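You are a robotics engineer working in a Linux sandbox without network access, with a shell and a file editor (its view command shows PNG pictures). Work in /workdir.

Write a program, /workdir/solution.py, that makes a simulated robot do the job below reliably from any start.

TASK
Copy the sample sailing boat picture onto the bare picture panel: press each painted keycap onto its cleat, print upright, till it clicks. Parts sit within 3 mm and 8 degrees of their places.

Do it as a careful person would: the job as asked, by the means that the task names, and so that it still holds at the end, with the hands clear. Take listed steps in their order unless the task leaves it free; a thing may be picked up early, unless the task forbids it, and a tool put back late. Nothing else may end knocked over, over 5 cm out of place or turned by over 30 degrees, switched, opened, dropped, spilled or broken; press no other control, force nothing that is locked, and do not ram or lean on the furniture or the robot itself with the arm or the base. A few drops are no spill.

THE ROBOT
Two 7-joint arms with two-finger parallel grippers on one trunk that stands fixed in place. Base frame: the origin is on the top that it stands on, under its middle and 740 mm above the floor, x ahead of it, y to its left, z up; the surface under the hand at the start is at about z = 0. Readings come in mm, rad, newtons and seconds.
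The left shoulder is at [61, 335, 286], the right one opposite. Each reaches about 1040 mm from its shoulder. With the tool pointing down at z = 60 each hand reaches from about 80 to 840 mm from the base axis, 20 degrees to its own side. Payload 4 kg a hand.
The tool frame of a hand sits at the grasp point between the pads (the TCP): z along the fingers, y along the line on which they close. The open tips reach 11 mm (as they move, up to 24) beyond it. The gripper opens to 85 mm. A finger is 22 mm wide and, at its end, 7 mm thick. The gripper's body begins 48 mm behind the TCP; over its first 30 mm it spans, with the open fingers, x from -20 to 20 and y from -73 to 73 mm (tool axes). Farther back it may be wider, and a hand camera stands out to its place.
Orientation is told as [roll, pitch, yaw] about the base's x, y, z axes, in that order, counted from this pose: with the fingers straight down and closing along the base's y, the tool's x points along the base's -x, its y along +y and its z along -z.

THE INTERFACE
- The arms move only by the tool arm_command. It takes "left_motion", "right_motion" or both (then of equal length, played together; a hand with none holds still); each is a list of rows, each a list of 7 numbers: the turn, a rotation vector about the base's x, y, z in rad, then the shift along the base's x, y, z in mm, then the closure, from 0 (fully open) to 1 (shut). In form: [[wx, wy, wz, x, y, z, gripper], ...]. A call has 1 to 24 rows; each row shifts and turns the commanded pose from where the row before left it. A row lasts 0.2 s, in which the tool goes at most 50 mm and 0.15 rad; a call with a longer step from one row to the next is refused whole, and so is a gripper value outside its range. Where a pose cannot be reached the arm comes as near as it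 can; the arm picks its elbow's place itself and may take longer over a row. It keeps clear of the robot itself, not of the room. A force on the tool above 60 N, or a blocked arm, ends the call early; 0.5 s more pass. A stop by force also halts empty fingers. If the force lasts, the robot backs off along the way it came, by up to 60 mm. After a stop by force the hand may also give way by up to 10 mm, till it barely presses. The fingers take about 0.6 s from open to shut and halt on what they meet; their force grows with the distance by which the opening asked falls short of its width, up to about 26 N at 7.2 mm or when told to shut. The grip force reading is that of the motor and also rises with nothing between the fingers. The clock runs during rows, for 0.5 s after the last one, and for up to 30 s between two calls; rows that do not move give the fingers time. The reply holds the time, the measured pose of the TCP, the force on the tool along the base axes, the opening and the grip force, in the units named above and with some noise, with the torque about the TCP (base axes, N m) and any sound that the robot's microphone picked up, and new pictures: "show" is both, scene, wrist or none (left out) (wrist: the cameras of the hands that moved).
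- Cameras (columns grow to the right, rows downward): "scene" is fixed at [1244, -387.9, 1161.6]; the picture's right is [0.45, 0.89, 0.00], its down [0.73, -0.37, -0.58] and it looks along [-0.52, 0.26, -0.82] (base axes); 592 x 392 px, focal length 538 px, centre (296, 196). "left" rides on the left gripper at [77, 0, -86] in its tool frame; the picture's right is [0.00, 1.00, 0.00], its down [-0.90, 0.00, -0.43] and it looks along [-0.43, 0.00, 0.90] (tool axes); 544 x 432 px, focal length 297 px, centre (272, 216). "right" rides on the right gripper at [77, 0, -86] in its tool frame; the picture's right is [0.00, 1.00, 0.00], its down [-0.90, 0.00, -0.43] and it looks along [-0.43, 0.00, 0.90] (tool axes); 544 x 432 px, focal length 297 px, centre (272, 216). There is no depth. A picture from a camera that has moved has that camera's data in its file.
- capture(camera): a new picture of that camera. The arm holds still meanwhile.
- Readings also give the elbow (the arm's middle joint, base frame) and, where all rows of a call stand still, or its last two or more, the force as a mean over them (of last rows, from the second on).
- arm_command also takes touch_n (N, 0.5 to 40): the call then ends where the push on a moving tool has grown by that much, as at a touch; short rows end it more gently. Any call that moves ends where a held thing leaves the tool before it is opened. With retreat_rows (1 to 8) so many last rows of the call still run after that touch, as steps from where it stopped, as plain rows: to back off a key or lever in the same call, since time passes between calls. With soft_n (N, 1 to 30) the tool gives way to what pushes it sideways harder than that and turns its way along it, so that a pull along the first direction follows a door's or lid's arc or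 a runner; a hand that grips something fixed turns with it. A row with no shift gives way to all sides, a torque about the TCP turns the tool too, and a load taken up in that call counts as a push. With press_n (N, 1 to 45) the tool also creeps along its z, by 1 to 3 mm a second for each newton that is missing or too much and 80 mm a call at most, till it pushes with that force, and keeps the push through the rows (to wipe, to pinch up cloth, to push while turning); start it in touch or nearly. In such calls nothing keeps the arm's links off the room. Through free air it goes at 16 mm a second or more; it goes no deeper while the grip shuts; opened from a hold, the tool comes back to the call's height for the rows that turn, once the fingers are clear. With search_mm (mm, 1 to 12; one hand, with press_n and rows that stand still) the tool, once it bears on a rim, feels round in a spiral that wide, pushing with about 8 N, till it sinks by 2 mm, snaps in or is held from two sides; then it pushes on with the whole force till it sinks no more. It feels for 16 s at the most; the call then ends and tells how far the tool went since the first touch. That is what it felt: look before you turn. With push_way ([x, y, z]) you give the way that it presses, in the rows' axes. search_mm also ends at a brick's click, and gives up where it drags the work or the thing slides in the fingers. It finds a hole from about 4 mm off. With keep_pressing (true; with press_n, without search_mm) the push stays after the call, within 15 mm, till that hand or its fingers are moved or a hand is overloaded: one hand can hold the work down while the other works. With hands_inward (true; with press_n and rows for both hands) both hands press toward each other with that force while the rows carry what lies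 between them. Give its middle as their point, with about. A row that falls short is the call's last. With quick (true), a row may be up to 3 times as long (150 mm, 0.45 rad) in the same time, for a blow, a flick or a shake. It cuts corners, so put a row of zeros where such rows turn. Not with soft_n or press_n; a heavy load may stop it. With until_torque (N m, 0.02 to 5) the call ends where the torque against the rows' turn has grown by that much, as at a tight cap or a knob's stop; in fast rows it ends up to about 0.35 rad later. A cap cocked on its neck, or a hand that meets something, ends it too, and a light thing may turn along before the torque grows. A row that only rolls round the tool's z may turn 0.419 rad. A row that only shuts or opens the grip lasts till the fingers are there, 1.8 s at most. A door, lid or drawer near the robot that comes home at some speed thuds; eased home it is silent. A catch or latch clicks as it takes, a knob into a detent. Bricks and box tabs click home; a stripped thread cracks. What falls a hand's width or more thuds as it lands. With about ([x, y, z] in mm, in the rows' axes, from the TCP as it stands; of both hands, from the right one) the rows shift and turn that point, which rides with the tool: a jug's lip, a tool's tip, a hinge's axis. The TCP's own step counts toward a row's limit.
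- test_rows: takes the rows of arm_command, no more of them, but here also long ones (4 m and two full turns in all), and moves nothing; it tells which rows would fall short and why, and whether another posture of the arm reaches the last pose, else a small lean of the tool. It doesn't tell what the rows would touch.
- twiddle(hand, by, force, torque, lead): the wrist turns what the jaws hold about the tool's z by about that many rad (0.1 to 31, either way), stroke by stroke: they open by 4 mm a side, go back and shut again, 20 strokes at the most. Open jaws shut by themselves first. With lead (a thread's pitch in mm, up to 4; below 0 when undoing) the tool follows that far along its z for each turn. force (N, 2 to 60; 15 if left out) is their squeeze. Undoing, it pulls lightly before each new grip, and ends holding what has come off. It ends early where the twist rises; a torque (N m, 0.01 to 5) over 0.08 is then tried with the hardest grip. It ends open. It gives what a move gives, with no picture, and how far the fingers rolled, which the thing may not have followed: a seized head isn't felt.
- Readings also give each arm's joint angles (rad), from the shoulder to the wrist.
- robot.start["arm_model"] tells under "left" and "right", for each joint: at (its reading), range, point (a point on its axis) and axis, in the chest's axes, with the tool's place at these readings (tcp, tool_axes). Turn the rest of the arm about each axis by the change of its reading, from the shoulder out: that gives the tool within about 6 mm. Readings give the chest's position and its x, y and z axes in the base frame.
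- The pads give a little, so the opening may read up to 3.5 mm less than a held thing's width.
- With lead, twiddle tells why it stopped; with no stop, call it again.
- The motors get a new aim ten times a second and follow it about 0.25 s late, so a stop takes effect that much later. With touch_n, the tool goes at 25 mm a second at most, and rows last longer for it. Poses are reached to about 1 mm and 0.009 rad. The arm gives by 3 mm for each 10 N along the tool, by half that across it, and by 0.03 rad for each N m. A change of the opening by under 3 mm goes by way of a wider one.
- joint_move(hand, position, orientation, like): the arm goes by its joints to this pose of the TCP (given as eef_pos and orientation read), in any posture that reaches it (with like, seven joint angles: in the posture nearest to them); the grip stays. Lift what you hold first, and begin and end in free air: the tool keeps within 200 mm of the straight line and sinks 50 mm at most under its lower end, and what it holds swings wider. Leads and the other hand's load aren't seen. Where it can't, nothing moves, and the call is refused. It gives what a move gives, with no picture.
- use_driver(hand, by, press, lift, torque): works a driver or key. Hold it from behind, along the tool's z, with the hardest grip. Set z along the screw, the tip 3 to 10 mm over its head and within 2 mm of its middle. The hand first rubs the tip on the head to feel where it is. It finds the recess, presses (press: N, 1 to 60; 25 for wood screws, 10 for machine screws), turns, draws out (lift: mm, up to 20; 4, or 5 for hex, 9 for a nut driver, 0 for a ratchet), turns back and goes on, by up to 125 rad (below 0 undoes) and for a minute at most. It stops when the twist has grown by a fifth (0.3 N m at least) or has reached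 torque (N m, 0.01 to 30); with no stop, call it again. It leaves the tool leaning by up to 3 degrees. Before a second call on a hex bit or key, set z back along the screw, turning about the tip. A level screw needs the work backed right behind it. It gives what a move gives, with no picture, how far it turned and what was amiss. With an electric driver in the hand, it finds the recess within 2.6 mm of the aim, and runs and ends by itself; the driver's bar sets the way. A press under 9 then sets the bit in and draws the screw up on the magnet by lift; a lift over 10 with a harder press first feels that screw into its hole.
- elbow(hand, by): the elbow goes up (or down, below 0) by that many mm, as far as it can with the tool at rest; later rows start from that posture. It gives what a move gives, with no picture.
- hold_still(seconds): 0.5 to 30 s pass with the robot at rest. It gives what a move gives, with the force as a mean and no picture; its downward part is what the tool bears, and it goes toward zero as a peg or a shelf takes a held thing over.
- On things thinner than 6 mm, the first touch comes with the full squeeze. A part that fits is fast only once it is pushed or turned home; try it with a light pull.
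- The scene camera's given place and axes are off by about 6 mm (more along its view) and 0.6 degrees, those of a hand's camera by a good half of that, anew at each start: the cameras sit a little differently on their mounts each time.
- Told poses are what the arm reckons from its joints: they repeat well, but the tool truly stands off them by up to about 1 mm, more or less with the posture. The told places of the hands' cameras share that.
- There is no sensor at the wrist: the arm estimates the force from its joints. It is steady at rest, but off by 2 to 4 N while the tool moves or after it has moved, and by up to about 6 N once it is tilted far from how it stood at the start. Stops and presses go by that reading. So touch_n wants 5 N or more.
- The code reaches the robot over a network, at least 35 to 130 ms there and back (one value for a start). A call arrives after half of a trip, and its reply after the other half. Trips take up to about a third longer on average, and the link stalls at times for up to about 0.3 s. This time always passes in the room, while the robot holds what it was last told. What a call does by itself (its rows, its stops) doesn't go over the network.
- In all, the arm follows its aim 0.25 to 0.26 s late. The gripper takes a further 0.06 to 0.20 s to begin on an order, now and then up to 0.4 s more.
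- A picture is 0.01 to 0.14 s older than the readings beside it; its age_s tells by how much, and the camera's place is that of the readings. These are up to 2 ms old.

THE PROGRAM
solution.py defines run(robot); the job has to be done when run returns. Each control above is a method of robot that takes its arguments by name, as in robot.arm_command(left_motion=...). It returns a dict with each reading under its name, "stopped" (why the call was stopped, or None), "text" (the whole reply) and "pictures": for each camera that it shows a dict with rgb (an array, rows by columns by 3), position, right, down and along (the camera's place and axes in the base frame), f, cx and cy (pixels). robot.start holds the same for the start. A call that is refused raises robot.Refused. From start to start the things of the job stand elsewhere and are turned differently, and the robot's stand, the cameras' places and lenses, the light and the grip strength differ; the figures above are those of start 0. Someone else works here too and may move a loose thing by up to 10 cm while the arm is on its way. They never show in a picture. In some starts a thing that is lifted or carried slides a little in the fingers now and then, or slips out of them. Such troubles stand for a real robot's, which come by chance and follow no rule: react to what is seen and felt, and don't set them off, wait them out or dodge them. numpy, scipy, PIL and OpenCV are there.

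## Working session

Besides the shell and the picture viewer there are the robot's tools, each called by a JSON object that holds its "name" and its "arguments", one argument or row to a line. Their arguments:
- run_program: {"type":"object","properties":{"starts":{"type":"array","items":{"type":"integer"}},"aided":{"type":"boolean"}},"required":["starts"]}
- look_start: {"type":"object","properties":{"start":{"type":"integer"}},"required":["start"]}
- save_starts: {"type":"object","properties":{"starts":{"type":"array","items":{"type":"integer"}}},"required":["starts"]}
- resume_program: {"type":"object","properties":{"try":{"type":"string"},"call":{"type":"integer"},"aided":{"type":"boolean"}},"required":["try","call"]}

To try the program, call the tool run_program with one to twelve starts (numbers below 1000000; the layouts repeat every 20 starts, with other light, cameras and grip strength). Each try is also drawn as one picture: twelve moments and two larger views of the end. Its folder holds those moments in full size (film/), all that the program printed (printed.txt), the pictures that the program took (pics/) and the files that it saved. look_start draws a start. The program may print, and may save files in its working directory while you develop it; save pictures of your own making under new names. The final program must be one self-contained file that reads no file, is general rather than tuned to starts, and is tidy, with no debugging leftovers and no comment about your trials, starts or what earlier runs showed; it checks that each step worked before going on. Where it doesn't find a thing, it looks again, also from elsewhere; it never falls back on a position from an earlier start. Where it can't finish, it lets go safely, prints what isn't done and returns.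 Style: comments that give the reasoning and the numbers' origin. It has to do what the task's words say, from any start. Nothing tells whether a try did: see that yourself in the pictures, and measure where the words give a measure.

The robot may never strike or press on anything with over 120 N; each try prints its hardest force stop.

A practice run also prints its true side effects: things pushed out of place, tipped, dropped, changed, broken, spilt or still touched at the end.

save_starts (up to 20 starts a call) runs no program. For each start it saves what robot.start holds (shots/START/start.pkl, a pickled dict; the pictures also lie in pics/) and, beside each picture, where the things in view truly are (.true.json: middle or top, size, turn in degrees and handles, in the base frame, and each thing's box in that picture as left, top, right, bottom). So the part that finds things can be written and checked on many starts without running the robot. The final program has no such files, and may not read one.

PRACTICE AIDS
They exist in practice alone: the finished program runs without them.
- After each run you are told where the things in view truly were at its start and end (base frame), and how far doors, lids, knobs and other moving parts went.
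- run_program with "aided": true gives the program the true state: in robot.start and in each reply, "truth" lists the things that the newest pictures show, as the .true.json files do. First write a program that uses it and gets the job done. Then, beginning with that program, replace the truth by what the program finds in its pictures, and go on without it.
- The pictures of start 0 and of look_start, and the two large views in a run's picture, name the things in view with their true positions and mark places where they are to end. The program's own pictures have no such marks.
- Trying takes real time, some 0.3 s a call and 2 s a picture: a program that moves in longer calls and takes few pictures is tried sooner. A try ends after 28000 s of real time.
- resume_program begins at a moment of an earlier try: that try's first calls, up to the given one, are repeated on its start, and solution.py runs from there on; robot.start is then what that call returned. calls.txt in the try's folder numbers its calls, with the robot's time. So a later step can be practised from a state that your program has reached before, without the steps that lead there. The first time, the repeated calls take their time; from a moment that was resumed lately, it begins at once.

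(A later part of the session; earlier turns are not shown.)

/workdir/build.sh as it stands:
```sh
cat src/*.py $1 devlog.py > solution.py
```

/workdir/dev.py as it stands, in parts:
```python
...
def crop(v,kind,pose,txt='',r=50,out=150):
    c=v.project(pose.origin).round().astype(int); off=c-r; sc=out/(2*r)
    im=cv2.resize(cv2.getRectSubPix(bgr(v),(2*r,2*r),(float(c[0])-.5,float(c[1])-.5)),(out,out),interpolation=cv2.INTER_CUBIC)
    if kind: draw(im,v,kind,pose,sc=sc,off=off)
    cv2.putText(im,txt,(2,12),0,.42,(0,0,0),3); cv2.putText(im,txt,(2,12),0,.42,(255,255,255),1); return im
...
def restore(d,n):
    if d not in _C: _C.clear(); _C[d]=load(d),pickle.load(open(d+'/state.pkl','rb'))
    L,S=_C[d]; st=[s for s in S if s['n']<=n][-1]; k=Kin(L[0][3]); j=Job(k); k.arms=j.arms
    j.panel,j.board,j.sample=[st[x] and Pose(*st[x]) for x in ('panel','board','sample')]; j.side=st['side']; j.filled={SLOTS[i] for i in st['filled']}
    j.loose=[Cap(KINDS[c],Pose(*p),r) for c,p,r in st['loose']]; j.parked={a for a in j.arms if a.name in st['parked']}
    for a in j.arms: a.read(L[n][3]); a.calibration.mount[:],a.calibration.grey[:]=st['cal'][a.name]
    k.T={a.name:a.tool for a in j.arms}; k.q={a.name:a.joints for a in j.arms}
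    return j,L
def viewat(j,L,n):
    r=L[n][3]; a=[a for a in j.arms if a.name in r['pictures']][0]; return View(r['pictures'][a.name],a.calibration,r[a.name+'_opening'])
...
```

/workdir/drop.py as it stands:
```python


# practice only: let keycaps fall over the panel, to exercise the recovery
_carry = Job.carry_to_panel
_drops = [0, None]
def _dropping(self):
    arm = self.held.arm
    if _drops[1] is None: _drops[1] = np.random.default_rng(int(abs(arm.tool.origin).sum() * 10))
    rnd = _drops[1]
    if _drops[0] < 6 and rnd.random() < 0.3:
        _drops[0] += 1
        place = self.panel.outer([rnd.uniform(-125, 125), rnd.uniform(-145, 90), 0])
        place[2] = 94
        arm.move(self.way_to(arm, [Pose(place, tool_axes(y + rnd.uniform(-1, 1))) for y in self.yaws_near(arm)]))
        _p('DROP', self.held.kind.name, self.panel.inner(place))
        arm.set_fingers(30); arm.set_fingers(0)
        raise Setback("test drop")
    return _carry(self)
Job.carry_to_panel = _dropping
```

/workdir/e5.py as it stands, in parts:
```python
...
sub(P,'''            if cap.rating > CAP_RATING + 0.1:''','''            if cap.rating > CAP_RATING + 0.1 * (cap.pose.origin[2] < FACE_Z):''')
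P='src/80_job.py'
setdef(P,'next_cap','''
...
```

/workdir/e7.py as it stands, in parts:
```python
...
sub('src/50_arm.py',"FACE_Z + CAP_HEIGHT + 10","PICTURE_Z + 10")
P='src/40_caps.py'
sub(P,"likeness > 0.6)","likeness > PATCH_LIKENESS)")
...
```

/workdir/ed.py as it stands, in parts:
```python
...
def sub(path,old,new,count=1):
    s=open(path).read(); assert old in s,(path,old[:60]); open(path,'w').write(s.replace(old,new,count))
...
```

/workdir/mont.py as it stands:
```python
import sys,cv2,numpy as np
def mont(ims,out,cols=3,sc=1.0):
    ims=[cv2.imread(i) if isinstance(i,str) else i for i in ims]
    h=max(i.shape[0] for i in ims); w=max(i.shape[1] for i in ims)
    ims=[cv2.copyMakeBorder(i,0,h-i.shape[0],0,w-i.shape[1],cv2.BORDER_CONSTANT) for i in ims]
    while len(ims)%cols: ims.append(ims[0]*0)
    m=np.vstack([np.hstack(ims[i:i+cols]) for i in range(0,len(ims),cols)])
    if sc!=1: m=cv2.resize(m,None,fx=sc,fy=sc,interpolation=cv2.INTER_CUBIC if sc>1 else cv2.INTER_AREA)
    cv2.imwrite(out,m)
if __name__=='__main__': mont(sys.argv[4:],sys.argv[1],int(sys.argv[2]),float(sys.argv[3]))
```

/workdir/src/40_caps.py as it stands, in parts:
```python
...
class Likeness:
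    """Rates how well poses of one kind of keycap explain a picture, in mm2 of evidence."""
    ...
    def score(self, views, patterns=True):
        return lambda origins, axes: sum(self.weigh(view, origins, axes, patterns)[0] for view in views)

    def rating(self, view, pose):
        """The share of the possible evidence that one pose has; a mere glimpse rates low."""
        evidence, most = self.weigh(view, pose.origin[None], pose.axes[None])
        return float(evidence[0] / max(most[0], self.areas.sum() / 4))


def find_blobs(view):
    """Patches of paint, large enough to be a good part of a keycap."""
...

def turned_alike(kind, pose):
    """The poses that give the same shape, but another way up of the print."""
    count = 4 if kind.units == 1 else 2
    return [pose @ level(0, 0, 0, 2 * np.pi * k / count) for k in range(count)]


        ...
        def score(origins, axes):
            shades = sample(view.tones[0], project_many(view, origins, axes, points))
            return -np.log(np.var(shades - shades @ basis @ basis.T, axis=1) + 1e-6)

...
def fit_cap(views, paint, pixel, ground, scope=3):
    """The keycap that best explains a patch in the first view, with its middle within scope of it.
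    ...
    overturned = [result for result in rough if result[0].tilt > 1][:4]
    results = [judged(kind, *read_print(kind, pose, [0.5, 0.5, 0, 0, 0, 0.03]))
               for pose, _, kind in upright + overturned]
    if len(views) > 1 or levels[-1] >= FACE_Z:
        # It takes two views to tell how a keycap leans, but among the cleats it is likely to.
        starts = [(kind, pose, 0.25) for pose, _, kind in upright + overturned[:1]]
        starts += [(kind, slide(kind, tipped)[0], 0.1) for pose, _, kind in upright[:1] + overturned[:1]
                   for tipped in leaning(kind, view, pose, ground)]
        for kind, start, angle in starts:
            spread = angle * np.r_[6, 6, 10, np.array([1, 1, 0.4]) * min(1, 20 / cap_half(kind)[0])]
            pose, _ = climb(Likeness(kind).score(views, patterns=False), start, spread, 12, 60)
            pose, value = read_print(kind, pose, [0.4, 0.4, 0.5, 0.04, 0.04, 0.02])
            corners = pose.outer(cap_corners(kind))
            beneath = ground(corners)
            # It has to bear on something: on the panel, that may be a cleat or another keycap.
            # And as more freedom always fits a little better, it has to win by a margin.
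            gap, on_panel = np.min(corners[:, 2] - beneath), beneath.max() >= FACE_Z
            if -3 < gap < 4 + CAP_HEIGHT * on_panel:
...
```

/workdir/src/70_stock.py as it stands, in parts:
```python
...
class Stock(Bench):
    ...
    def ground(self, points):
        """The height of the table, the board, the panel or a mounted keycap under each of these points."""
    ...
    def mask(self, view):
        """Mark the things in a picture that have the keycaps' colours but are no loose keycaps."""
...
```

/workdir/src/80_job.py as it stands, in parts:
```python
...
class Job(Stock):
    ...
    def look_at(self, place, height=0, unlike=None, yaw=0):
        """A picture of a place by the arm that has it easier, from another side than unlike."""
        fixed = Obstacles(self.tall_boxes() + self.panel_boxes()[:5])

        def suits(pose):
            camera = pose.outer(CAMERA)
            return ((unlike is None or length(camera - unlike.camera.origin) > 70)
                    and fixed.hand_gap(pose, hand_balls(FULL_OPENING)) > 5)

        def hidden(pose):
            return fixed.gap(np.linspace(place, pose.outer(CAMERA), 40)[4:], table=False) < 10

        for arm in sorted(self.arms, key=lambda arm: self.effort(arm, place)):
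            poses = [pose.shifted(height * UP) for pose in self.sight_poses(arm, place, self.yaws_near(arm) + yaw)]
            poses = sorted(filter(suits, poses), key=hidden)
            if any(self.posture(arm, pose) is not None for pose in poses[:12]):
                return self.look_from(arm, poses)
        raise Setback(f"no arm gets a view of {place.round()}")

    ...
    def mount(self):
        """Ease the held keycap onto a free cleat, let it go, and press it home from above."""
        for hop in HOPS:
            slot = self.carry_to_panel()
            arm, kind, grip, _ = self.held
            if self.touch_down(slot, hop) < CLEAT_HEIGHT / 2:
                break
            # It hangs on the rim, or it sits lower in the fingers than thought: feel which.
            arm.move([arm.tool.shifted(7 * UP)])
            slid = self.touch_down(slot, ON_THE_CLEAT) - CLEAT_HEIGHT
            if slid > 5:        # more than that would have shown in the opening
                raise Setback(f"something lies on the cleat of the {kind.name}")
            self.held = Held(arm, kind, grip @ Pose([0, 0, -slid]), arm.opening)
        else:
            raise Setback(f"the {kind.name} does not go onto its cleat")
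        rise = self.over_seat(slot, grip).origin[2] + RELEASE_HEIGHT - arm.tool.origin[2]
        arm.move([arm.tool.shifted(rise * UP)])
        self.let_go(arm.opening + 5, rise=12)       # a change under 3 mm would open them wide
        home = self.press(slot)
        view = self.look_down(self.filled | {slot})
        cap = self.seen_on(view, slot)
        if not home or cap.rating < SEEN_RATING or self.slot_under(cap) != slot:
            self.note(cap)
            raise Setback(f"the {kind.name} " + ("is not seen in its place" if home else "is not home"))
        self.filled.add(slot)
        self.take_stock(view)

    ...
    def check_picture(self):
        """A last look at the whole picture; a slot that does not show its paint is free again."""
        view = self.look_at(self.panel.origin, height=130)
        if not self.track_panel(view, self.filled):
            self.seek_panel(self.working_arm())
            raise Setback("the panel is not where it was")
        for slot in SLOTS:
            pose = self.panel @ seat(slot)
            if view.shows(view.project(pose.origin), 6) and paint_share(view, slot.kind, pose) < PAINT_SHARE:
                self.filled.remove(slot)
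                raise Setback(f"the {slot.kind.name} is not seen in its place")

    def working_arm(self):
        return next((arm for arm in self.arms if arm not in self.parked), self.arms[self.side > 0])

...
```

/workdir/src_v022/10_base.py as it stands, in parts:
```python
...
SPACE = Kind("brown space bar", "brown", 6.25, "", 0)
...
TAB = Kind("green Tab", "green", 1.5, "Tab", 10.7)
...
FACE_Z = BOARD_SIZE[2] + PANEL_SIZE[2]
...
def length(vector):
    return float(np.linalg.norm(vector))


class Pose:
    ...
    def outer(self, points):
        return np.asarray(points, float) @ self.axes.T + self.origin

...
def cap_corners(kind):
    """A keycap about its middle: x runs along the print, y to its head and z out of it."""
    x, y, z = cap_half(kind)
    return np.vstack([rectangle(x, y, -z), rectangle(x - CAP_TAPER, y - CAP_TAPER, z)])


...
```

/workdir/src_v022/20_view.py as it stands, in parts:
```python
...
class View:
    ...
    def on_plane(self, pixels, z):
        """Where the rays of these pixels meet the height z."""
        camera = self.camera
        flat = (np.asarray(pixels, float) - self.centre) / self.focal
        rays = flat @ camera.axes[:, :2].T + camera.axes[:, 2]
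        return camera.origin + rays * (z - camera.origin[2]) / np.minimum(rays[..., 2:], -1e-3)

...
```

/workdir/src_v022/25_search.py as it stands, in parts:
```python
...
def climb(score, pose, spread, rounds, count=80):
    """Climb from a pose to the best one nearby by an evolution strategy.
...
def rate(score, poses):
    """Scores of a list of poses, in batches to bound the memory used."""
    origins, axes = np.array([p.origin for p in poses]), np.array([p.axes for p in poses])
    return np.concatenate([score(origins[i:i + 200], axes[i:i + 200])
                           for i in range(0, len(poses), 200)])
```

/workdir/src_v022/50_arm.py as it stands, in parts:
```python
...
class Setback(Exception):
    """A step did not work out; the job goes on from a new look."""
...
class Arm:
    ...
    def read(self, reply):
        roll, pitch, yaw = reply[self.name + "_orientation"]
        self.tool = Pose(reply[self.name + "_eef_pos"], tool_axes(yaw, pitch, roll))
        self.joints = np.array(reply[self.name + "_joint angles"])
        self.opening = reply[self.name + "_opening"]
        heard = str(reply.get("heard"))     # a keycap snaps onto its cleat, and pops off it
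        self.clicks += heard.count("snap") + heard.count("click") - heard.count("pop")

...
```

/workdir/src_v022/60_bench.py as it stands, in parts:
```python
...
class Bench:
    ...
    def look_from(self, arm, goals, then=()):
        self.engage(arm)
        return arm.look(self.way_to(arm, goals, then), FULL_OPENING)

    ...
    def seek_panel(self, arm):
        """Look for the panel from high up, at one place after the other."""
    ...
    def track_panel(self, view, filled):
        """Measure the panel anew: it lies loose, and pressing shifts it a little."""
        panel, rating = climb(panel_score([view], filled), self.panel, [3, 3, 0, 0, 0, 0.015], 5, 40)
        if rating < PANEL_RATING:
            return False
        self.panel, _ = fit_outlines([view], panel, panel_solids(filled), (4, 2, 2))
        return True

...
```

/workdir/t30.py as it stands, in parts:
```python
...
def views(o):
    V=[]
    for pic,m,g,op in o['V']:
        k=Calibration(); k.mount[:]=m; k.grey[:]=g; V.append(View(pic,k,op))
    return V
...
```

{"name": "run_program", "arguments": {
  "starts": [34,38,45,51,59,36],
  "aided": true
}}

```text
start 34: the program ran to its end; ended at 1524 s after 601 calls; force stops 0; side effects: none; picture: runs/023_start34/film.png
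truly, at the start (base frame, mm): bare picture panel middle [480.0, -70.0, 23.0], turned -180.0 degrees; wide painted keycap middle [219.0, -158.0, 16.0], turned -124.0 degrees; wide painted keycap middle [661.0, 90.0, 16.0], turned 59.0 degrees; wide painted keycap middle [208.0, -50.0, 16.0], turned -38.0 degrees; long painted keycap middle [322.0, -161.0, 16.0], turned -66.0 degrees; long painted keycap middle [144.0, -54.0, 16.0], turned 105.0 degrees; painted space bar middle [740.0, -97.0, 16.0], turned 45.0 degrees; square painted keycap middle [176.0, -163.0, 16.0], turned 150.0 degrees; square painted keycap middle [322.0, 92.0, 16.0], turned -5.0 degrees; wide painted keycap middle [730.0, 165.0, 7.0], turned -124.0 degrees; wide painted keycap middle [165.0, 9.0, 16.0], turned -38.0 degrees; wide painted keycap middle [653.0, 205.0, 7.0], turned 120.0 degrees; square painted keycap middle [424.0, 180.0, 7.0], turned -139.0 degrees; wide painted keycap middle [475.0, 102.0, 16.0], turned -91.0 degrees; square painted keycap middle [785.0, 16.0, 16.0], turned -48.0 degrees; wide painted keycap middle [833.0, -69.0, 16.0], turned -163.0 degrees
truly, at the end (base frame, mm): bare picture panel middle [481.0, -70.0, 23.0], turned -180.0 degrees; wide painted keycap middle [481.0, 31.0, 38.0], turned -180.0 degrees; wide painted keycap middle [424.0, 31.0, 38.0], turned -180.0 degrees; wide painted keycap middle [538.0, 31.0, 38.0], turned -180.0 degrees; long painted keycap middle [508.0, 2.0, 38.0], turned 180.0 degrees; long painted keycap middle [455.0, 2.0, 38.0], turned 180.0 degrees; painted space bar middle [481.0, -27.0, 38.0], turned 180.0 degrees; square painted keycap middle [411.0, -27.0, 38.0], turned 178.0 degrees; square painted keycap middle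 [551.0, -27.0, 38.0], turned -180.0 degrees; wide painted keycap middle [456.0, -85.0, 38.0], turned -180.0 degrees; wide painted keycap middle [418.0, -56.0, 38.0], turned -180.0 degrees; wide painted keycap middle [506.0, -85.0, 38.0], turned 180.0 degrees; square painted keycap middle [535.0, -56.0, 38.0], turned -180.0 degrees; wide painted keycap middle [456.0, -56.0, 38.0], turned 179.0 degrees; square painted keycap middle [466.0, -143.0, 38.0], turned 179.0 degrees; wide painted keycap middle [506.0, -56.0, 38.0], turned -180.0 degrees
Setback: test drop.
Setback: test drop.
Setback: the fingers met something on the way to the red R.
Setback: the white Enter is not where it was seen.
Setback: test drop.
Setback: test drop.
Setback: test drop.
Setback: test drop.
Done: all keycaps are clicked on.
real 2249 s, in calls 1935 s

start 38: the program ran to its end; ended at 3382 s after 909 calls; force stops 0; side effects: none; picture: runs/023_start38/film.png
truly, at the start (base frame, mm): bare picture panel middle [520.0, 70.0, 23.0], turned 0.0 degrees; wide painted keycap middle [728.0, -260.0, 7.0], turned 51.0 degrees; wide painted keycap middle [245.0, 172.0, 16.0], turned -176.0 degrees; wide painted keycap middle [576.0, -104.0, 16.0], turned -162.0 degrees; long painted keycap middle [623.0, -201.0, 7.0], turned -107.0 degrees; long painted keycap middle [858.0, -21.0, 16.0], turned 88.0 degrees; painted space bar middle [308.0, 110.0, 16.0], turned 6.0 degrees; square painted keycap middle [776.0, -27.0, 16.0], turned -161.0 degrees; square painted keycap middle [713.0, -185.0, 7.0], turned 170.0 degrees; wide painted keycap middle [190.0, -65.0, 16.0], turned -38.0 degrees; wide painted keycap middle [746.0, 93.0, 16.0], turned 56.0 degrees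; wide painted keycap middle [345.0, 168.0, 16.0], turned -35.0 degrees; square painted keycap middle [475.0, -150.0, 7.0], turned 134.0 degrees; wide painted keycap middle [171.0, 2.0, 16.0], turned -170.0 degrees; square painted keycap middle [208.0, 107.0, 16.0], turned 162.0 degrees; wide painted keycap middle [260.0, -107.0, 16.0], turned 21.0 degrees
truly, at the end (base frame, mm): bare picture panel middle [521.0, 78.0, 23.0], turned 0.0 degrees; wide painted keycap middle [578.0, -23.0, 38.0], turned -1.0 degrees; wide painted keycap middle [521.0, -23.0, 38.0], turned 0.0 degrees; wide painted keycap middle [464.0, -23.0, 38.0], turned 1.0 degrees; long painted keycap middle [495.0, 6.0, 38.0], turned 0.0 degrees; long painted keycap middle [739.0, -123.0, 12.0], turned 147.0 degrees; painted space bar middle [521.0, 35.0, 38.0], turned -180.0 degrees; square painted keycap middle [591.0, 35.0, 38.0], turned 0.0 degrees; square painted keycap middle [451.0, 35.0, 38.0], turned 0.0 degrees; wide painted keycap middle [526.0, -231.0, 7.0], turned 0.0 degrees; wide painted keycap middle [585.0, 64.0, 38.0], turned -1.0 degrees; wide painted keycap middle [496.0, 93.0, 38.0], turned 1.0 degrees; square painted keycap middle [505.0, 122.0, 38.0], turned 0.0 degrees; wide painted keycap middle [274.0, 97.0, 16.0], turned 0.0 degrees; square painted keycap middle [575.0, 93.0, 38.0], turned 1.0 degrees; wide painted keycap middle [496.0, 64.0, 38.0], turned 1.0 degrees
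stopped in row 9 (left hand): the held thing left the tool; the commanded pose is now the measured one.
Setback: test drop.
Setback: test drop.
Setback: test drop.
Setback: the left arm stopped: stopped in row 5 (left hand): the held thing left the tool; the commanded pose is now the measured one.
Setback: the green Tab is not where it was seen.
Setback: the green Tab is not where it was seen.
Setback: the green Tab is not where it was seen.
Setback: test drop.
Setback: something lies on the cleat of the white Enter.
Setback: no cleat is free for a white W.
Setback: no cleat is free for a red R.
Setback: no way to take the red Caps.
Setback: no cleat is free for a white W.
Setback: no way to take the red Caps.
Setback: no way to take the white Enter.
Setback: the brown space bar is not where it was seen.
Setback: no cleat is free for a brown space bar.
Setback: the brown space bar is not where it was seen.
Setback: no way to take the white Enter.
Setback: the brown space bar is not where it was seen.
Setback: no cleat is free for a white W.
Setback: no cleat is free for a red R.
Setback: the brown Shift is not where it was seen.
Setback: no way to take the red Caps.
Setback: the brown space bar is not where it was seen.
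Setback: no cleat is free for a white W.
Setback: no way to take the red Caps.
Setback: no way to take the white Enter.
Setback: the brown Shift is not where it was seen.
Setback: no way to take the white Enter.
Setback: no cleat is free for a red R.
Setback: no cleat is free for a brown space bar.
Setback: the brown space bar is not where it was seen.
Setback: no cleat is free for a white W.
Setback: no cleat is free for a red R.
Setback: no cleat is free for a white W.
Setback: no way to take the red Caps.
Setback: no way to take the white Enter.
Setback: no way to take the white Enter.
Setback: no way to take the brown Shift.
Setback: something lies on the cleat of the white Enter.
Setback: something lies on the cleat of the white Enter.
Setback: something lies on the cleat of the white Enter.
Setback: the left arm stopped: stopped in row 20 (left hand): the held thing left the tool; the commanded pose is now the measured one.
Setback: something lies on the cleat of the white Enter.
Setback: something lies on the cleat of the white Enter.
Setback: something lies on the cleat of the white Enter.
Setback: something lies on the cleat of the white Enter.
Not done: brown Shift, white Enter, white Enter, green Tab
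real 5356 s, in calls 3654 s

start 45: the program ran to its end; ended at 1598 s after 621 calls; force stops 0; side effects: none; picture: runs/023_start45/film.png
truly, at the start (base frame, mm): bare picture panel middle [520.0, 70.0, 23.0], turned 0.0 degrees; wide painted keycap middle [800.0, 19.0, 16.0], turned -33.0 degrees; wide painted keycap middle [207.0, -194.0, 7.0], turned 135.0 degrees; wide painted keycap middle [768.0, -269.0, 7.0], turned 42.0 degrees; long painted keycap middle [464.0, -180.0, 7.0], turned -172.0 degrees; long painted keycap middle [683.0, -188.0, 7.0], turned -132.0 degrees; painted space bar middle [256.0, 148.0, 16.0], turned 138.0 degrees; square painted keycap middle [367.0, 16.0, 16.0], turned 92.0 degrees; square painted keycap middle [726.0, 30.0, 16.0], turned -127.0 degrees; wide painted keycap middle [425.0, -132.0, 7.0], turned 173.0 degrees; wide painted keycap middle [736.0, 123.0, 16.0], turned -168.0 degrees; wide painted keycap middle [280.0, 5.0, 16.0], turned 135.0 degrees; square painted keycap middle [804.0, 93.0, 16.0], turned 108.0 degrees; wide painted keycap middle [167.0, 38.0, 16.0], turned -47.0 degrees; square painted keycap middle [329.0, -1.0, 16.0], turned -26.0 degrees; wide painted keycap middle [589.0, -149.0, 7.0], turned -121.0 degrees
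truly, at the end (base frame, mm): bare picture panel middle [522.0, 70.0, 23.0], turned 0.0 degrees; wide painted keycap middle [522.0, -31.0, 38.0], turned 0.0 degrees; wide painted keycap middle [579.0, -31.0, 38.0], turned 0.0 degrees; wide painted keycap middle [465.0, -31.0, 38.0], turned 0.0 degrees; long painted keycap middle [495.0, -2.0, 38.0], turned -1.0 degrees; long painted keycap middle [548.0, -2.0, 38.0], turned 0.0 degrees; painted space bar middle [522.0, 27.0, 38.0], turned -180.0 degrees; square painted keycap middle [452.0, 27.0, 38.0], turned 0.0 degrees; square painted keycap middle [591.0, 27.0, 38.0], turned 0.0 degrees; wide painted keycap middle [546.0, 114.0, 38.0], turned 0.0 degrees; wide painted keycap middle [546.0, 85.0, 38.0], turned 0.0 degrees; wide painted keycap middle [497.0, 56.0, 38.0], turned 0.0 degrees; square painted keycap middle [506.0, 114.0, 38.0], turned -1.0 degrees; wide painted keycap middle [546.0, 56.0, 38.0], turned 0.0 degrees; square painted keycap middle [576.0, 85.0, 38.0], turned 0.0 degrees; wide painted keycap middle [497.0, 85.0, 38.0], turned 0.0 degrees
Setback: test drop.
Setback: test drop.
Setback: test drop.
Setback: test drop.
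Setback: test drop.
Setback: test drop.
Setback: no way for the left arm.
Done: all keycaps are clicked on.
real 2242 s, in calls 1921 s

start 51: the program ran to its end; ended at 1757 s after 637 calls; force stops 0; side effects: none; picture: runs/023_start51/film.png
truly, at the start (base frame, mm): bare picture panel middle [519.0, 19.0, 23.0], turned -3.0 degrees; wide painted keycap middle [680.0, -197.0, 7.0], turned -126.0 degrees; wide painted keycap middle [307.0, -120.0, 12.0], turned 98.0 degrees; wide painted keycap middle [774.0, 101.0, 16.0], turned -44.0 degrees; long painted keycap middle [581.0, -177.0, 7.0], turned 113.0 degrees; long painted keycap middle [823.0, -161.0, 7.0], turned -136.0 degrees; painted space bar middle [348.0, -229.0, 7.0], turned -29.0 degrees; square painted keycap middle [680.0, 52.0, 16.0], turned -9.0 degrees; square painted keycap middle [626.0, -236.0, 7.0], turned 170.0 degrees; wide painted keycap middle [201.0, 29.0, 16.0], turned 100.0 degrees; wide painted keycap middle [703.0, 161.0, 16.0], turned -102.0 degrees; wide painted keycap middle [280.0, 178.0, 16.0], turned -97.0 degrees; square painted keycap middle [768.0, 157.0, 16.0], turned 158.0 degrees; wide painted keycap middle [352.0, 163.0, 16.0], turned -82.0 degrees; square painted keycap middle [362.0, 89.0, 16.0], turned 145.0 degrees; wide painted keycap middle [273.0, 10.0, 16.0], turned 168.0 degrees
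truly, at the end (base frame, mm): bare picture panel middle [521.0, 19.0, 23.0], turned -3.0 degrees; wide painted keycap middle [516.0, -83.0, 38.0], turned -3.0 degrees; wide painted keycap middle [459.0, -80.0, 38.0], turned -3.0 degrees; wide painted keycap middle [572.0, -86.0, 38.0], turned -4.0 degrees; long painted keycap middle [490.0, -52.0, 38.0], turned -3.0 degrees; long painted keycap middle [544.0, -55.0, 38.0], turned -3.0 degrees; painted space bar middle [518.0, -25.0, 38.0], turned 177.0 degrees; square painted keycap middle [449.0, -21.0, 38.0], turned -1.0 degrees; square painted keycap middle [588.0, -28.0, 38.0], turned -6.0 degrees; wide painted keycap middle [548.0, 61.0, 38.0], turned -3.0 degrees; wide painted keycap middle [584.0, 1.0, 38.0], turned -3.0 degrees; wide painted keycap middle [497.0, 34.0, 38.0], turned -3.0 degrees; square painted keycap middle [466.0, 7.0, 38.0], turned -3.0 degrees; wide painted keycap middle [545.0, 3.0, 38.0], turned -3.0 degrees; square painted keycap middle [576.0, 30.0, 38.0], turned -3.0 degrees; wide painted keycap middle [495.0, 5.0, 38.0], turned -4.0 degrees
Setback: test drop.
Setback: the white Enter is not where it was seen.
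Setback: test drop.
Setback: test drop.
Setback: test drop.
Setback: the white Enter is not where it was seen.
Setback: the white W is not where it was seen.
Setback: test drop.
Setback: test drop.
Setback: no arm gets a view of [720. 339.   7.].
Setback: no way for the left arm.
Done: all keycaps are clicked on.
real 2548 s, in calls 2162 s

start 59: the program ran to its end; ended at 1678 s after 645 calls; force stops 0; side effects: none; picture: runs/023_start59/film.png
truly, at the start (base frame, mm): bare picture panel middle [530.0, -70.0, 23.0], turned 180.0 degrees; wide painted keycap middle [628.0, 138.0, 7.0], turned -139.0 degrees; wide painted keycap middle [762.0, -128.0, 16.0], turned 117.0 degrees; wide painted keycap middle [198.0, -118.0, 16.0], turned 9.0 degrees; long painted keycap middle [204.0, -2.0, 16.0], turned -86.0 degrees; long painted keycap middle [201.0, -163.0, 16.0], turned 170.0 degrees; painted space bar middle [874.0, -70.0, 16.0], turned 87.0 degrees; square painted keycap middle [278.0, 43.0, 16.0], turned -37.0 degrees; square painted keycap middle [233.0, 148.0, 7.0], turned 36.0 degrees; wide painted keycap middle [796.0, -36.0, 16.0], turned -91.0 degrees; wide painted keycap middle [289.0, -162.0, 16.0], turned 175.0 degrees; wide painted keycap middle [600.0, 196.0, 7.0], turned 119.0 degrees; square painted keycap middle [409.0, 209.0, 7.0], turned 70.0 degrees; wide painted keycap middle [621.0, 278.0, 7.0], turned -169.0 degrees; square painted keycap middle [877.0, 90.0, 16.0], turned -93.0 degrees; wide painted keycap middle [736.0, -174.0, 16.0], turned -8.0 degrees
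truly, at the end (base frame, mm): bare picture panel middle [531.0, -70.0, 23.0], turned 180.0 degrees; wide painted keycap middle [474.0, 32.0, 38.0], turned -180.0 degrees; wide painted keycap middle [588.0, 32.0, 38.0], turned -180.0 degrees; wide painted keycap middle [531.0, 32.0, 38.0], turned -180.0 degrees; long painted keycap middle [558.0, 3.0, 38.0], turned -179.0 degrees; long painted keycap middle [505.0, 3.0, 38.0], turned -180.0 degrees; painted space bar middle [531.0, -26.0, 38.0], turned 180.0 degrees; square painted keycap middle [601.0, -26.0, 38.0], turned 180.0 degrees; square painted keycap middle [461.0, -26.0, 38.0], turned -179.0 degrees; wide painted keycap middle [506.0, -84.0, 38.0], turned 180.0 degrees; wide painted keycap middle [507.0, -55.0, 38.0], turned -180.0 degrees; wide painted keycap middle [556.0, -55.0, 38.0], turned 180.0 degrees; square painted keycap middle [585.0, -55.0, 38.0], turned -180.0 degrees; wide painted keycap middle [468.0, -55.0, 38.0], turned 180.0 degrees; square painted keycap middle [516.0, -142.0, 38.0], turned 179.0 degrees; wide painted keycap middle [556.0, -84.0, 38.0], turned -180.0 degrees
Setback: test drop.
Setback: test drop.
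Setback: test drop.
Setback: test drop.
Setback: test drop.
Setback: test drop.
Setback: no way for the right arm.
Done: all keycaps are clicked on.
real 2309 s, in calls 2009 s

start 36: the program ran to its end; ended at 1732 s after 683 calls; force stops 0; side effects: none; picture: runs/023_start36/film.png
truly, at the start (base frame, mm): bare picture panel middle [520.0, 70.0, 23.0], turned 0.0 degrees; wide painted keycap middle [598.0, -152.0, 7.0], turned -89.0 degrees; wide painted keycap middle [278.0, -181.0, 7.0], turned -174.0 degrees; wide painted keycap middle [817.0, 77.0, 16.0], turned 47.0 degrees; long painted keycap middle [599.0, -230.0, 7.0], turned 66.0 degrees; long painted keycap middle [679.0, -211.0, 7.0], turned 146.0 degrees; painted space bar middle [191.0, 66.0, 16.0], turned 109.0 degrees; square painted keycap middle [680.0, 190.0, 16.0], turned -33.0 degrees; square painted keycap middle [742.0, 102.0, 16.0], turned -161.0 degrees; wide painted keycap middle [367.0, 105.0, 16.0], turned 56.0 degrees; wide painted keycap middle [684.0, -39.0, 16.0], turned -10.0 degrees; wide painted keycap middle [371.0, -131.0, 8.0], turned -14.0 degrees; square painted keycap middle [732.0, 65.0, 16.0], turned 67.0 degrees; wide painted keycap middle [194.0, -34.0, 16.0], turned 143.0 degrees; square painted keycap middle [313.0, 187.0, 16.0], turned -141.0 degrees; wide painted keycap middle [225.0, -135.0, 7.0], turned -155.0 degrees
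truly, at the end (base frame, mm): bare picture panel middle [521.0, 71.0, 23.0], turned 0.0 degrees; wide painted keycap middle [465.0, -31.0, 38.0], turned 0.0 degrees; wide painted keycap middle [522.0, -30.0, 38.0], turned 1.0 degrees; wide painted keycap middle [579.0, -30.0, 38.0], turned 0.0 degrees; long painted keycap middle [495.0, -2.0, 38.0], turned 0.0 degrees; long painted keycap middle [548.0, -1.0, 38.0], turned 0.0 degrees; painted space bar middle [522.0, 28.0, 38.0], turned 0.0 degrees; square painted keycap middle [591.0, 28.0, 38.0], turned 0.0 degrees; square painted keycap middle [452.0, 27.0, 38.0], turned 0.0 degrees; wide painted keycap middle [546.0, 115.0, 38.0], turned 0.0 degrees; wide painted keycap middle [585.0, 57.0, 38.0], turned 0.0 degrees; wide painted keycap middle [497.0, 85.0, 38.0], turned 0.0 degrees; square painted keycap middle [506.0, 115.0, 38.0], turned 0.0 degrees; wide painted keycap middle [546.0, 57.0, 38.0], turned 0.0 degrees; square painted keycap middle [576.0, 86.0, 38.0], turned 0.0 degrees; wide painted keycap middle [497.0, 56.0, 38.0], turned 0.0 degrees
Setback: test drop.
Setback: test drop.
Setback: test drop.
Setback: test drop.
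Setback: test drop.
Setback: test drop.
Setback: the red R is not where it was seen.
Setback: the red R is not where it was seen.
Setback: the fingers missed the white Enter.
Setback: no arm gets a view of [659. 308.   6.].
Setback: the white Enter is not where it was seen.
Done: all keycaps are clicked on.
real 2493 s, in calls 2184 s
```

```bash
cd /workdir && sh build.sh; grep -n "DROP\|SETBACK\|left the tool" runs/023_start38/trace.txt | head -22 | cut -c1-150; awk '/left the tool/ && !f {f=NR} {a[NR]=$0} END {for(i=f-14;i<f+16;i++) print a[i]}' runs/023_start38/trace.txt | cut -c1-190
```

```text
26: 160.1 #53    ! mount stopped in row 9 (left hand): the held thing left the tool; the commanded pose is now the measured one thud
27: 160.1 #53 SETBACK in mount the left arm stopped: stopped in row 9 (left hand): the held thing left the tool; the commanded pose is now the measure
55: 234.3 #88 DROP red Caps [-109.2   45.4   63. ]
56: 236.8 #90 SETBACK in mount test drop
76: 308.8 #114 DROP brown space bar [ 35.  -86.9  63. ]
77: 311.4 #116 SETBACK in mount test drop
103: 389.8 #146 DROP green Tab [99.4 34.5 63. ]
104: 392.7 #148 SETBACK in mount test drop
113: 434.9 #160    ! mount stopped in row 5 (left hand): the held thing left the tool; the commanded pose is now the measured one None
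114: 434.9 #160 SETBACK in mount the left arm stopped: stopped in row 5 (left hand): the held thing left the tool; the commanded pose is now the measu
136: 487.5 #184 SETBACK in study the green Tab is not where it was seen
159: 561.3 #210 SETBACK in study the green Tab is not where it was seen
181: 659.6 #240 SETBACK in study the green Tab is not where it was seen
190: 715.2 #254 DROP brown X [92.5 31.  63. ]
191: 717.5 #256 SETBACK in mount test drop
371:1234.5 #475 SETBACK in mount something lies on the cleat of the white Enter
383:1299.8 #493 SETBACK in study no cleat is free for a white W
387:1338.5 #497 SETBACK in study no cleat is free for a red R
391:1370.9 #501 SETBACK in study no way to take the red Caps
395:1431.6 #507 SETBACK in study no cleat is free for a white W
400:1476.1 #513 SETBACK in study no way to take the red Caps
404:1524.9 #517 SETBACK in study no way to take the white Enter
 131.0 #38 touch_down (0, 0) h 0.8 left [465.8  56.   59.6] F [-0.3  0.5  2.6] open 16.4
 138.9 #44    ! press  snap
 139.7 #45 feel 30N 22.7 left [466.6  57.4  79.8] F [ 0.  -0.5 -0.2] open 0.0
 139.7 #45 press red R@-54,-14 True h 0.2
 140.8 #46 track_panel True [520.7  71.3] 0.14
 140.8 #46 seen_on red R@-54,-14 off [-0.5 -0.2  0. ] r 0.68
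 140.8 #46 advance ok filled 1 loose 18

 145.5 #47 identify 1 red R [ 475.6 -148.5    6.5] yaw 133 tilt 0 r 0.74
 149.3 #48 identify 2 red R [ 475.6 -148.5    6.5] yaw 134 tilt 0 r 0.71
 149.3 #48 study (red R [ 475.6 -148.5    6.5] yaw 134 tilt 0 r 0.71, (left, hold [133.7   0.    0. ] w 18 open 32 cost 0.00 grip [ 0.   0.  21.2], True))
 154.7 #50 feel 8N 0.0 left [ 476.2 -148.8   27.7] F [-0.5  0.3  1.5] open 32.0
 157.2 #52 feel 12N -0.3 left [ 476.2 -148.4   38. ] F [-0.1 -0.4  1. ] open 16.4
 157.2 #52 pick left [ 476.2 -148.4   38. ] F [-0.1 -0.4  1. ] open 16.4
 160.1 #53    ! mount stopped in row 9 (left hand): the held thing left the tool; the commanded pose is now the measured one thud
 160.1 #53 SETBACK in mount the left arm stopped: stopped in row 9 (left hand): the held thing left the tool; the commanded pose is now the measured one
 162.3 #55 recover left [592.3 156.6 182.2] F [ 0.6 -0.5  1.5] open 85.2 [106.    0.    0.1]
 168.0 #57 swing left True [ 0.2  0.5 -0.9  2.4  0.7  0.6  0.1]
 169.2 #58 identify 1 white W [209.  108.2  15.5] yaw 162 tilt 0 r 0.81
 173.8 #59 identify 2 white W [208.8 108.2  15.5] yaw 162 tilt 0 r 0.77
 173.8 #59 study (white W [208.8 108.2  15.5] yaw 162 tilt 0 r 0.77, (left, hold [162.4   0.    0. ] w 18 open 32 cost 0.00 grip [ 0.   0.  21.2], True))
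 179.3 #61 feel 8N -1.1 left [208.4 107.5  35.6] F [ 0.5 -0.7  0.5] open 32.4
 182.6 #64 feel 12N -0.5 left [208.7 108.   47.6] F [ 0.2 -1.2  0.2] open 16.4
 182.6 #64 pick left [208.7 108.   47.6] F [ 0.2 -1.2  0.2] open 16.4
 193.6 #66 track_panel True [520.8  71.3] 0.12
 193.6 #66 fit_held [-0.2  0.  21.6] zx 0.0 -> ([-1.8  0.  21.6] zx -0.6, 0.66) TRUE [-1.1 -0.7 21.1] tilt 0
 197.8 #69 feel 8N 3.6 left [573.   85.8  59.9] F [ 1.8 -2.5  0.4] open 16.0
 197.8 #69 touch_down (0, 0) h 0.6 left [573.   85.8  59.9] F [ 1.8 -2.5  0.4] open 16.0
 206.0 #75    ! press  snap
 206.8 #76 feel 30N 22.5 left [575.   85.4  79.7] F [ 0.6  0.1 -0.3] open 0.0
```

```bash
cd /workdir && sed -n '105,116p;132,137p;156,160p;178,182p;364,384p' runs/023_start38/trace.txt | cut -c1-170; cat pv.py; python pv.py 023_start38:162,184,210,240,472,493
```

```text
 394.9 #150 recover left [632.5  92.2 182.3] F [ 1.2 -0.5  0.5] open 84.8 [-45.7  -0.2  -0.2]
 399.2 #151 identify 1 green Tab [593.7 106.8  37.5] yaw 115 tilt 0 r 0.75
 414.3 #154 identify 2 green Tab [593.5 107.   37.5] yaw 114 tilt 0 r 0.77
 422.6 #155 identify 2 green Tab [593.4 106.9  37.5] yaw 114 tilt 0 r 0.76
 422.6 #155 study (green Tab [593.4 106.9  37.5] yaw 114 tilt 0 r 0.76, (left, hold [113.6  20.1   0. ] w 18 open 23 cost 0.65 grip [-1.9 -0.  28. ], True))
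 431.3 #157 feel 8N -0.6 left [590.6 113.3  64.1] F [ 0.6 -0.2 -0.3] open 22.8
 433.4 #159 feel 12N 0.1 left [590.2 113.6  74.4] F [ 1.  -0.5 -0.6] open 14.8
 433.4 #159 pick left [590.2 113.6  74.4] F [ 1.  -0.5 -0.6] open 14.8
 434.9 #160    ! mount stopped in row 5 (left hand): the held thing left the tool; the commanded pose is now the measured one None
 434.9 #160 SETBACK in mount the left arm stopped: stopped in row 5 (left hand): the held thing left the tool; the commanded pose is now the measured one
 437.9 #162 recover left [542.   72.8 182.5] F [ 0.5 -0.1  0.5] open 85.2 [101.4  -0.3   0.2]
 443.4 #163 identify 1 red Caps [ 260.8 -105.8   15.5] yaw 20 tilt 0 r 0.73
 482.4 #183 seen_on red Caps@-25,-14 off [-0.7 -0.2  0. ] r 0.66
 482.4 #183 advance ok filled 4 loose 15

 487.5 #184 identify 1 None
 487.5 #184 SETBACK in study the green Tab is not where it was seen
 494.4 #186 recover left [506.2 101.7 182.6] F [1.  0.3 0.6] open 85.2 [-180.     0.    -0.4]
 542.6 #208 identify 1 green Tab [542.9  97.7  38.6] yaw -98 tilt 160 r 0.39
 549.0 #209 identify 2 green Tab [546.1  99.2  43.3] yaw -25 tilt 78 r 0.40
 561.3 #210 identify 2 None
 561.3 #210 SETBACK in study the green Tab is not where it was seen
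 570.4 #212 recover left [546.1  97.  181.4] F [ 0.8 -1.  -0.4] open 85.2 [-17.2  -0.4   0.2]

 638.9 #237 identify 1 green Tab [547.5 100.4  37.5] yaw -82 tilt 180 r 0.42
 659.6 #240 identify 2 None
 659.6 #240 SETBACK in study the green Tab is not where it was seen
 666.7 #242 recover left [580.  114.9 182.2] F [0.1 1.  0.5] open 85.2 [24.6  0.   0. ]
1222.4 #464 track_panel True [521.6  71. ] 0.16
1222.4 #464 fit_held [-0.6  0.  20.5] zx 0.0 -> ([-3.   0.  20.5] zx 1.7, 0.74) TRUE [-1.3 -0.9 20.2] tilt 2
1228.0 #469    ! mount  pop
1228.0 #469 feel 8N 18.0 left [546.2  74.9  73.1] F [-0.9 -0.1 -0.8] open 16.4
1228.0 #469 touch_down (0, 0) h 15.0 left [546.2  74.9  73.1] F [-0.9 -0.1 -0.8] open 16.4
1234.5 #475 feel 8N 19.3 left [545.   84.8  74.4] F [ 0.2 -1.   3.3] open 16.4
1234.5 #475 touch_down (0, 3.5) h 16.3 left [545.   84.8  74.4] F [ 0.2 -1.   3.3] open 16.4
1234.5 #475 SETBACK in mount something lies on the cleat of the white Enter
1241.5 #479 feel 6N 1.5 left [ 322.9 -155.1   27.4] F [ 1.  -0.1  1.5] open 16.4
1243.8 #481 set_down left [ 322.8 -154.7   50. ] F [ 0.7 -0.2 -0.1] open 28.4 [0.3 2.9 0.1]
1248.7 #483 recover left [562.7  84.6 182.2] F [ 1.  -0.1  0.5] open 85.2 [0.3 0.1 0. ]
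1278.9 #487 feel 30N 22.8 left [575.5  85.7  78.7] F [ 1.2 -0.7  0.2] open 0.0
1278.9 #487 press white W@54,14 True h 0.3
1284.3 #490    ! press  snap
1285.1 #491 feel 30N 22.7 left [546.3  56.5  78.8] F [0.6 0.5 0.5] open 0.0
1285.1 #491 press white Enter@25,-14 True h 0.2
1285.1 #491 press_again unheard 0
1286.7 #492 identify 1 white W [573.4  94.6  41.9] yaw 1 tilt 2 r 0.50
1299.8 #493 identify 2 white W [574.9  94.5  37.7] yaw 1 tilt 1 r 0.53
1299.8 #493 SETBACK in study no cleat is free for a white W
1317.7 #495 recover left [573.9 130.9 181.7] F [ 0.5  0.2 -0.7] open 85.2 [89.9  0.1  0.1]
# pv.py RUN n1,n2.. : pictures with the listed loose caps drawn
exec(open('dev.py').read())
ims=[]
for arg in sys.argv[1:]:
    d,ns=arg.split(':'); d='runs/'+d
    for n in map(int,ns.split(',')):
        j,L=restore(d,n)
        while not L[n][3].get('pictures'): n-=1
        v=viewat(j,L,n); im=bgr(v)
        for c in j.loose:
            if v.camera.inner(c.pose.origin)[2]>50: draw(im,v,c.kind,c.pose)
        cv2.putText(im,'%s #%d'%(d[5:],n),(4,16),0,.5,(255,255,255),2); ims.append(im)
k=2 if len(ims)<=4 else 3; ims+=[ims[0]*0]*(-len(ims)%k); cv2.imwrite('m.png',np.vstack([np.hstack(ims[i:i+k]) for i in range(0,len(ims),k)]))
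```

View /workdir/m.png

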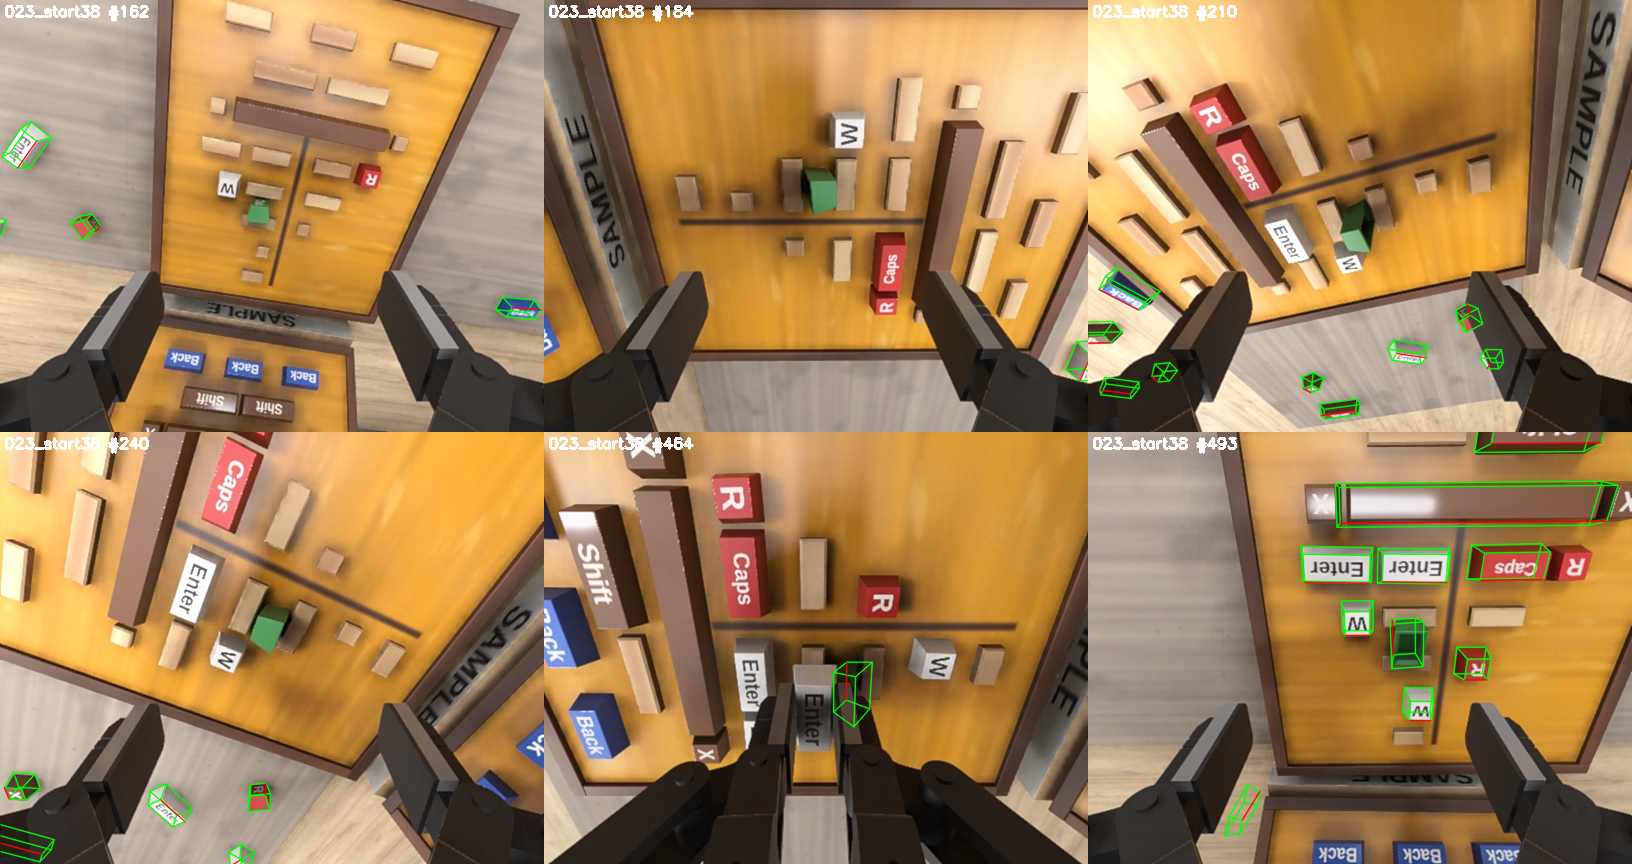

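```bash
cd /workdir && cat t22.py && python - <<'EOF'
exec(open('ed.py').read())
f='src/40_caps.py'
sub(f,'''def turned_alike(kind, pose):''','''def tumbled(kind, views, pixel, ground):
    """Of poses every way round, some 10 degrees apart, the few that look most like a patch."""
    axes = Rotation.random(1500, np.random.default_rng(0)).as_matrix()
    heights = ground - np.min(axes[:, 2] @ cap_corners(kind).T, axis=1, keepdims=True)
    poses = list(map(Pose, views[0].on_plane(pixel, heights), axes))
    return [poses[i] for i in np.argsort(-rate(Likeness(kind).score(views, patterns=False), poses))[:4]]


def turned_alike(kind, pose):''')
sub(f,'''        for kind, start, angle in starts:
''','''        starts += [(kind, pose, 0.2) for kind in kinds if kind != SPACE
                   for pose in tumbled(kind, views, pixel, levels[0])]
        for kind, start, angle in starts:
''')
f='src/80_job.py'
sub(f,'''                return self.look_from(arm, poses)
''','''                view = self.look_from(arm, poses)
                if self.ground(place) >= FACE_Z and not self.track_panel(view, self.filled):
                    self.seek_panel(arm)
                return view
''')
sub(f,'''        if not self.track_panel(view, self.filled):
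            self.seek_panel(self.working_arm())
            raise Setback("the panel is not where it was")
''','')
sub(f,'''                raise Setback(f"something lies on the cleat of the {kind.name}")''','''                self.troubles.clear()       # whatever has fallen there gets another go
                raise Setback(f"something lies on the cleat of the {kind.name}")''')
EOF
cat > t37.py <<'EOF'
# t37.py RUN paint n,m n,m ... : two-view fits at the blob of that paint nearest the middle
exec(open('dev.py').read())
ims=[]
for a in sys.argv[3:]:
    ns=list(map(int,a.split(','))); j,L=restore('runs/'+sys.argv[1],ns[0]); V=[viewat(j,L,n) for n in ns]; [j.mask(v) for v in V]
    b=min((b for b in find_blobs(V[0]) if b.paint==sys.argv[2]),key=lambda b:length(b.pixel-[272,210])); t0=time.time()
    c=fit_cap(V,b.paint,b.pixel,j.ground); print(a,c.kind.name,c.pose.origin,np.degrees([c.pose.yaw,c.pose.tilt,np.arcsin(c.pose.axes[2,0])]),'%.2f'%c.rating,'%.1fs'%(time.time()-t0))
    ims+=[crop(v,c.kind,c.pose,a,r=40,out=160) for v in V]
cv2.imwrite('m.png',np.hstack(ims))
EOF
python t37.py 023_start38 green 162 184 209,208 210,209 240,237; python t37.py 021_start34 red 593
```

```text
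# collect the last identify of each study as a test case: cases.pkl
exec(open('dev.py').read())
import re
out=pickle.load(open('cases.pkl','rb')) if os.path.exists('cases.pkl') else {}
for d in sorted(glob.glob(sys.argv[1])):
    for line in open(d+'/trace.txt'):
        m=re.match(r'\s*[\d.]+ #(\d+) identify 2 (.*?) \[(.*?)\] yaw (\S+) tilt (\S+) r ([\d.]+)',line)
        if not m: continue
        n=int(m[1]); p=np.array(m[3].split(),float); j,L=restore(d,n); tr=L[n][3].get('truth') or []
        t=min(tr,key=lambda t:length(p-t['centre']),default=None)
        if t is None or length(p-t['centre'])>15: continue
        if t['tilt']==0 and float(m[6])>0.55 and length(p-t['centre'])<2 and 'space' not in m[2] and j.is_level(p,25): continue
        cam=lambda i:np.array(list(L[i][3]['pictures'].values())[0]['position'])
        o=[i for i in range(n) if L[i][3].get('pictures') and length(cam(i)-cam(n))>45][-1]
        V=[]
        for i in (n,o):
            h=list(L[i][3]['pictures'])[0]; a=[a for a in j.arms if a.name==h][0]
            V.append((L[i][3]['pictures'][h],a.calibration.mount.copy(),a.calibration.grey.copy(),L[i][3][h+'_opening']))
        st=[s for s in _C[d][1] if s['n']<=n][-1]
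        out[d[5:],n]=dict(V=V,st=st,p=p,t=t,name=m[2])
pickle.dump(out,open('cases.pkl','wb')); print(len(out))
162 green Tab [543.37 103.02  38.73] [  5.77 100.03   0.  ] 0.25 1.5s
184 green Tab [539.71  98.93  37.5 ] [4.49 0.   0.  ] 0.27 1.5s
209,208 green Tab [546.9   99.04  42.83] [ 98.99  97.19 -82.78] 0.62 2.1s
210,209 green Tab [547.75  99.4   43.07] [ 74.62  98.09 -81.58] 0.63 3.1s
240,237 green Tab [546.85  99.11  43.79] [ 83.51  96.29 -83.64] 0.73 2.4s
593 red Caps [482.38 -47.81  52.08] [132.08  32.37 -30.13] 0.21 3.2s
```

```bash
cd /workdir && cat > t38.py <<'EOF'
exec(open('dev.py').read())
for n in (162,184,208,237):
    j,L=restore('runs/023_start38',n); V=[viewat(j,L,n)]; j.mask(V[0]); K=TAB
    b=min((b for b in find_blobs(V[0]) if b.paint=='green'),key=lambda b:length(b.pixel-[272,210]))
    for s in tumbled(K,V,b.pixel,FACE_Z):
        p,v0=climb(Likeness(K).score(V,False),s,.2*np.r_[6,6,10,1,1,.4],12,60)
        print(n,'%.0f'%v0,p.origin,np.degrees([p.tilt,np.arcsin(p.axes[2,0])]),'gap %.1f'%(p.outer(cap_corners(K))[:,2].min()-31),'%.2f'%Likeness(K).rating(V[0],p))
EOF
python t38.py
```

```text
162 348 [546.94 102.8   39.05] [130.81  49.1 ] gap -5.1 0.60
162 389 [545.73 111.2   20.34] [135.79  44.18] gap -23.5 0.60
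162 339 [545.62 118.62   8.66] [106.64 -64.22] gap -36.7 0.55
162 343 [547.17 105.74  36.94] [75.15 57.93] gap -11.6 0.57
184 364 [540.16  98.3   35.48] [22.11 21.92] gap -7.1 0.34
184 342 [541.11  99.24  33.66] [ 78.29 -50.64] gap -14.7 0.55
184 411 [544.63  99.16  40.1 ] [96.28 82.11] gap -4.6 0.78
184 371 [539.94  98.31  32.77] [43.09 42.41] gap -13.2 0.45
208 432 [544.16  96.11  34.17] [138.2  -40.89] gap -10.0 0.56
208 396 [544.84  97.47  41.19] [ 44.75 -39.08] gap -5.9 0.42
208 471 [541.42  91.61  19.51] [26.1  22.32] gap -24.6 0.27
208 436 [544.02  95.95  34.51] [137.7   41.05] gap -9.8 0.57
237 433 [548.5   98.6   39.74] [21.06 21.06] gap -2.3 0.25
237 506 [547.66  96.53  37.56] [ 96.43 -83.56] gap -6.4 0.82
237 496 [547.17  97.66  40.34] [95.88 84.11] gap -3.7 0.81
237 446 [548.61  97.17  37.6 ] [20.91 20.91] gap -4.4 0.27
```

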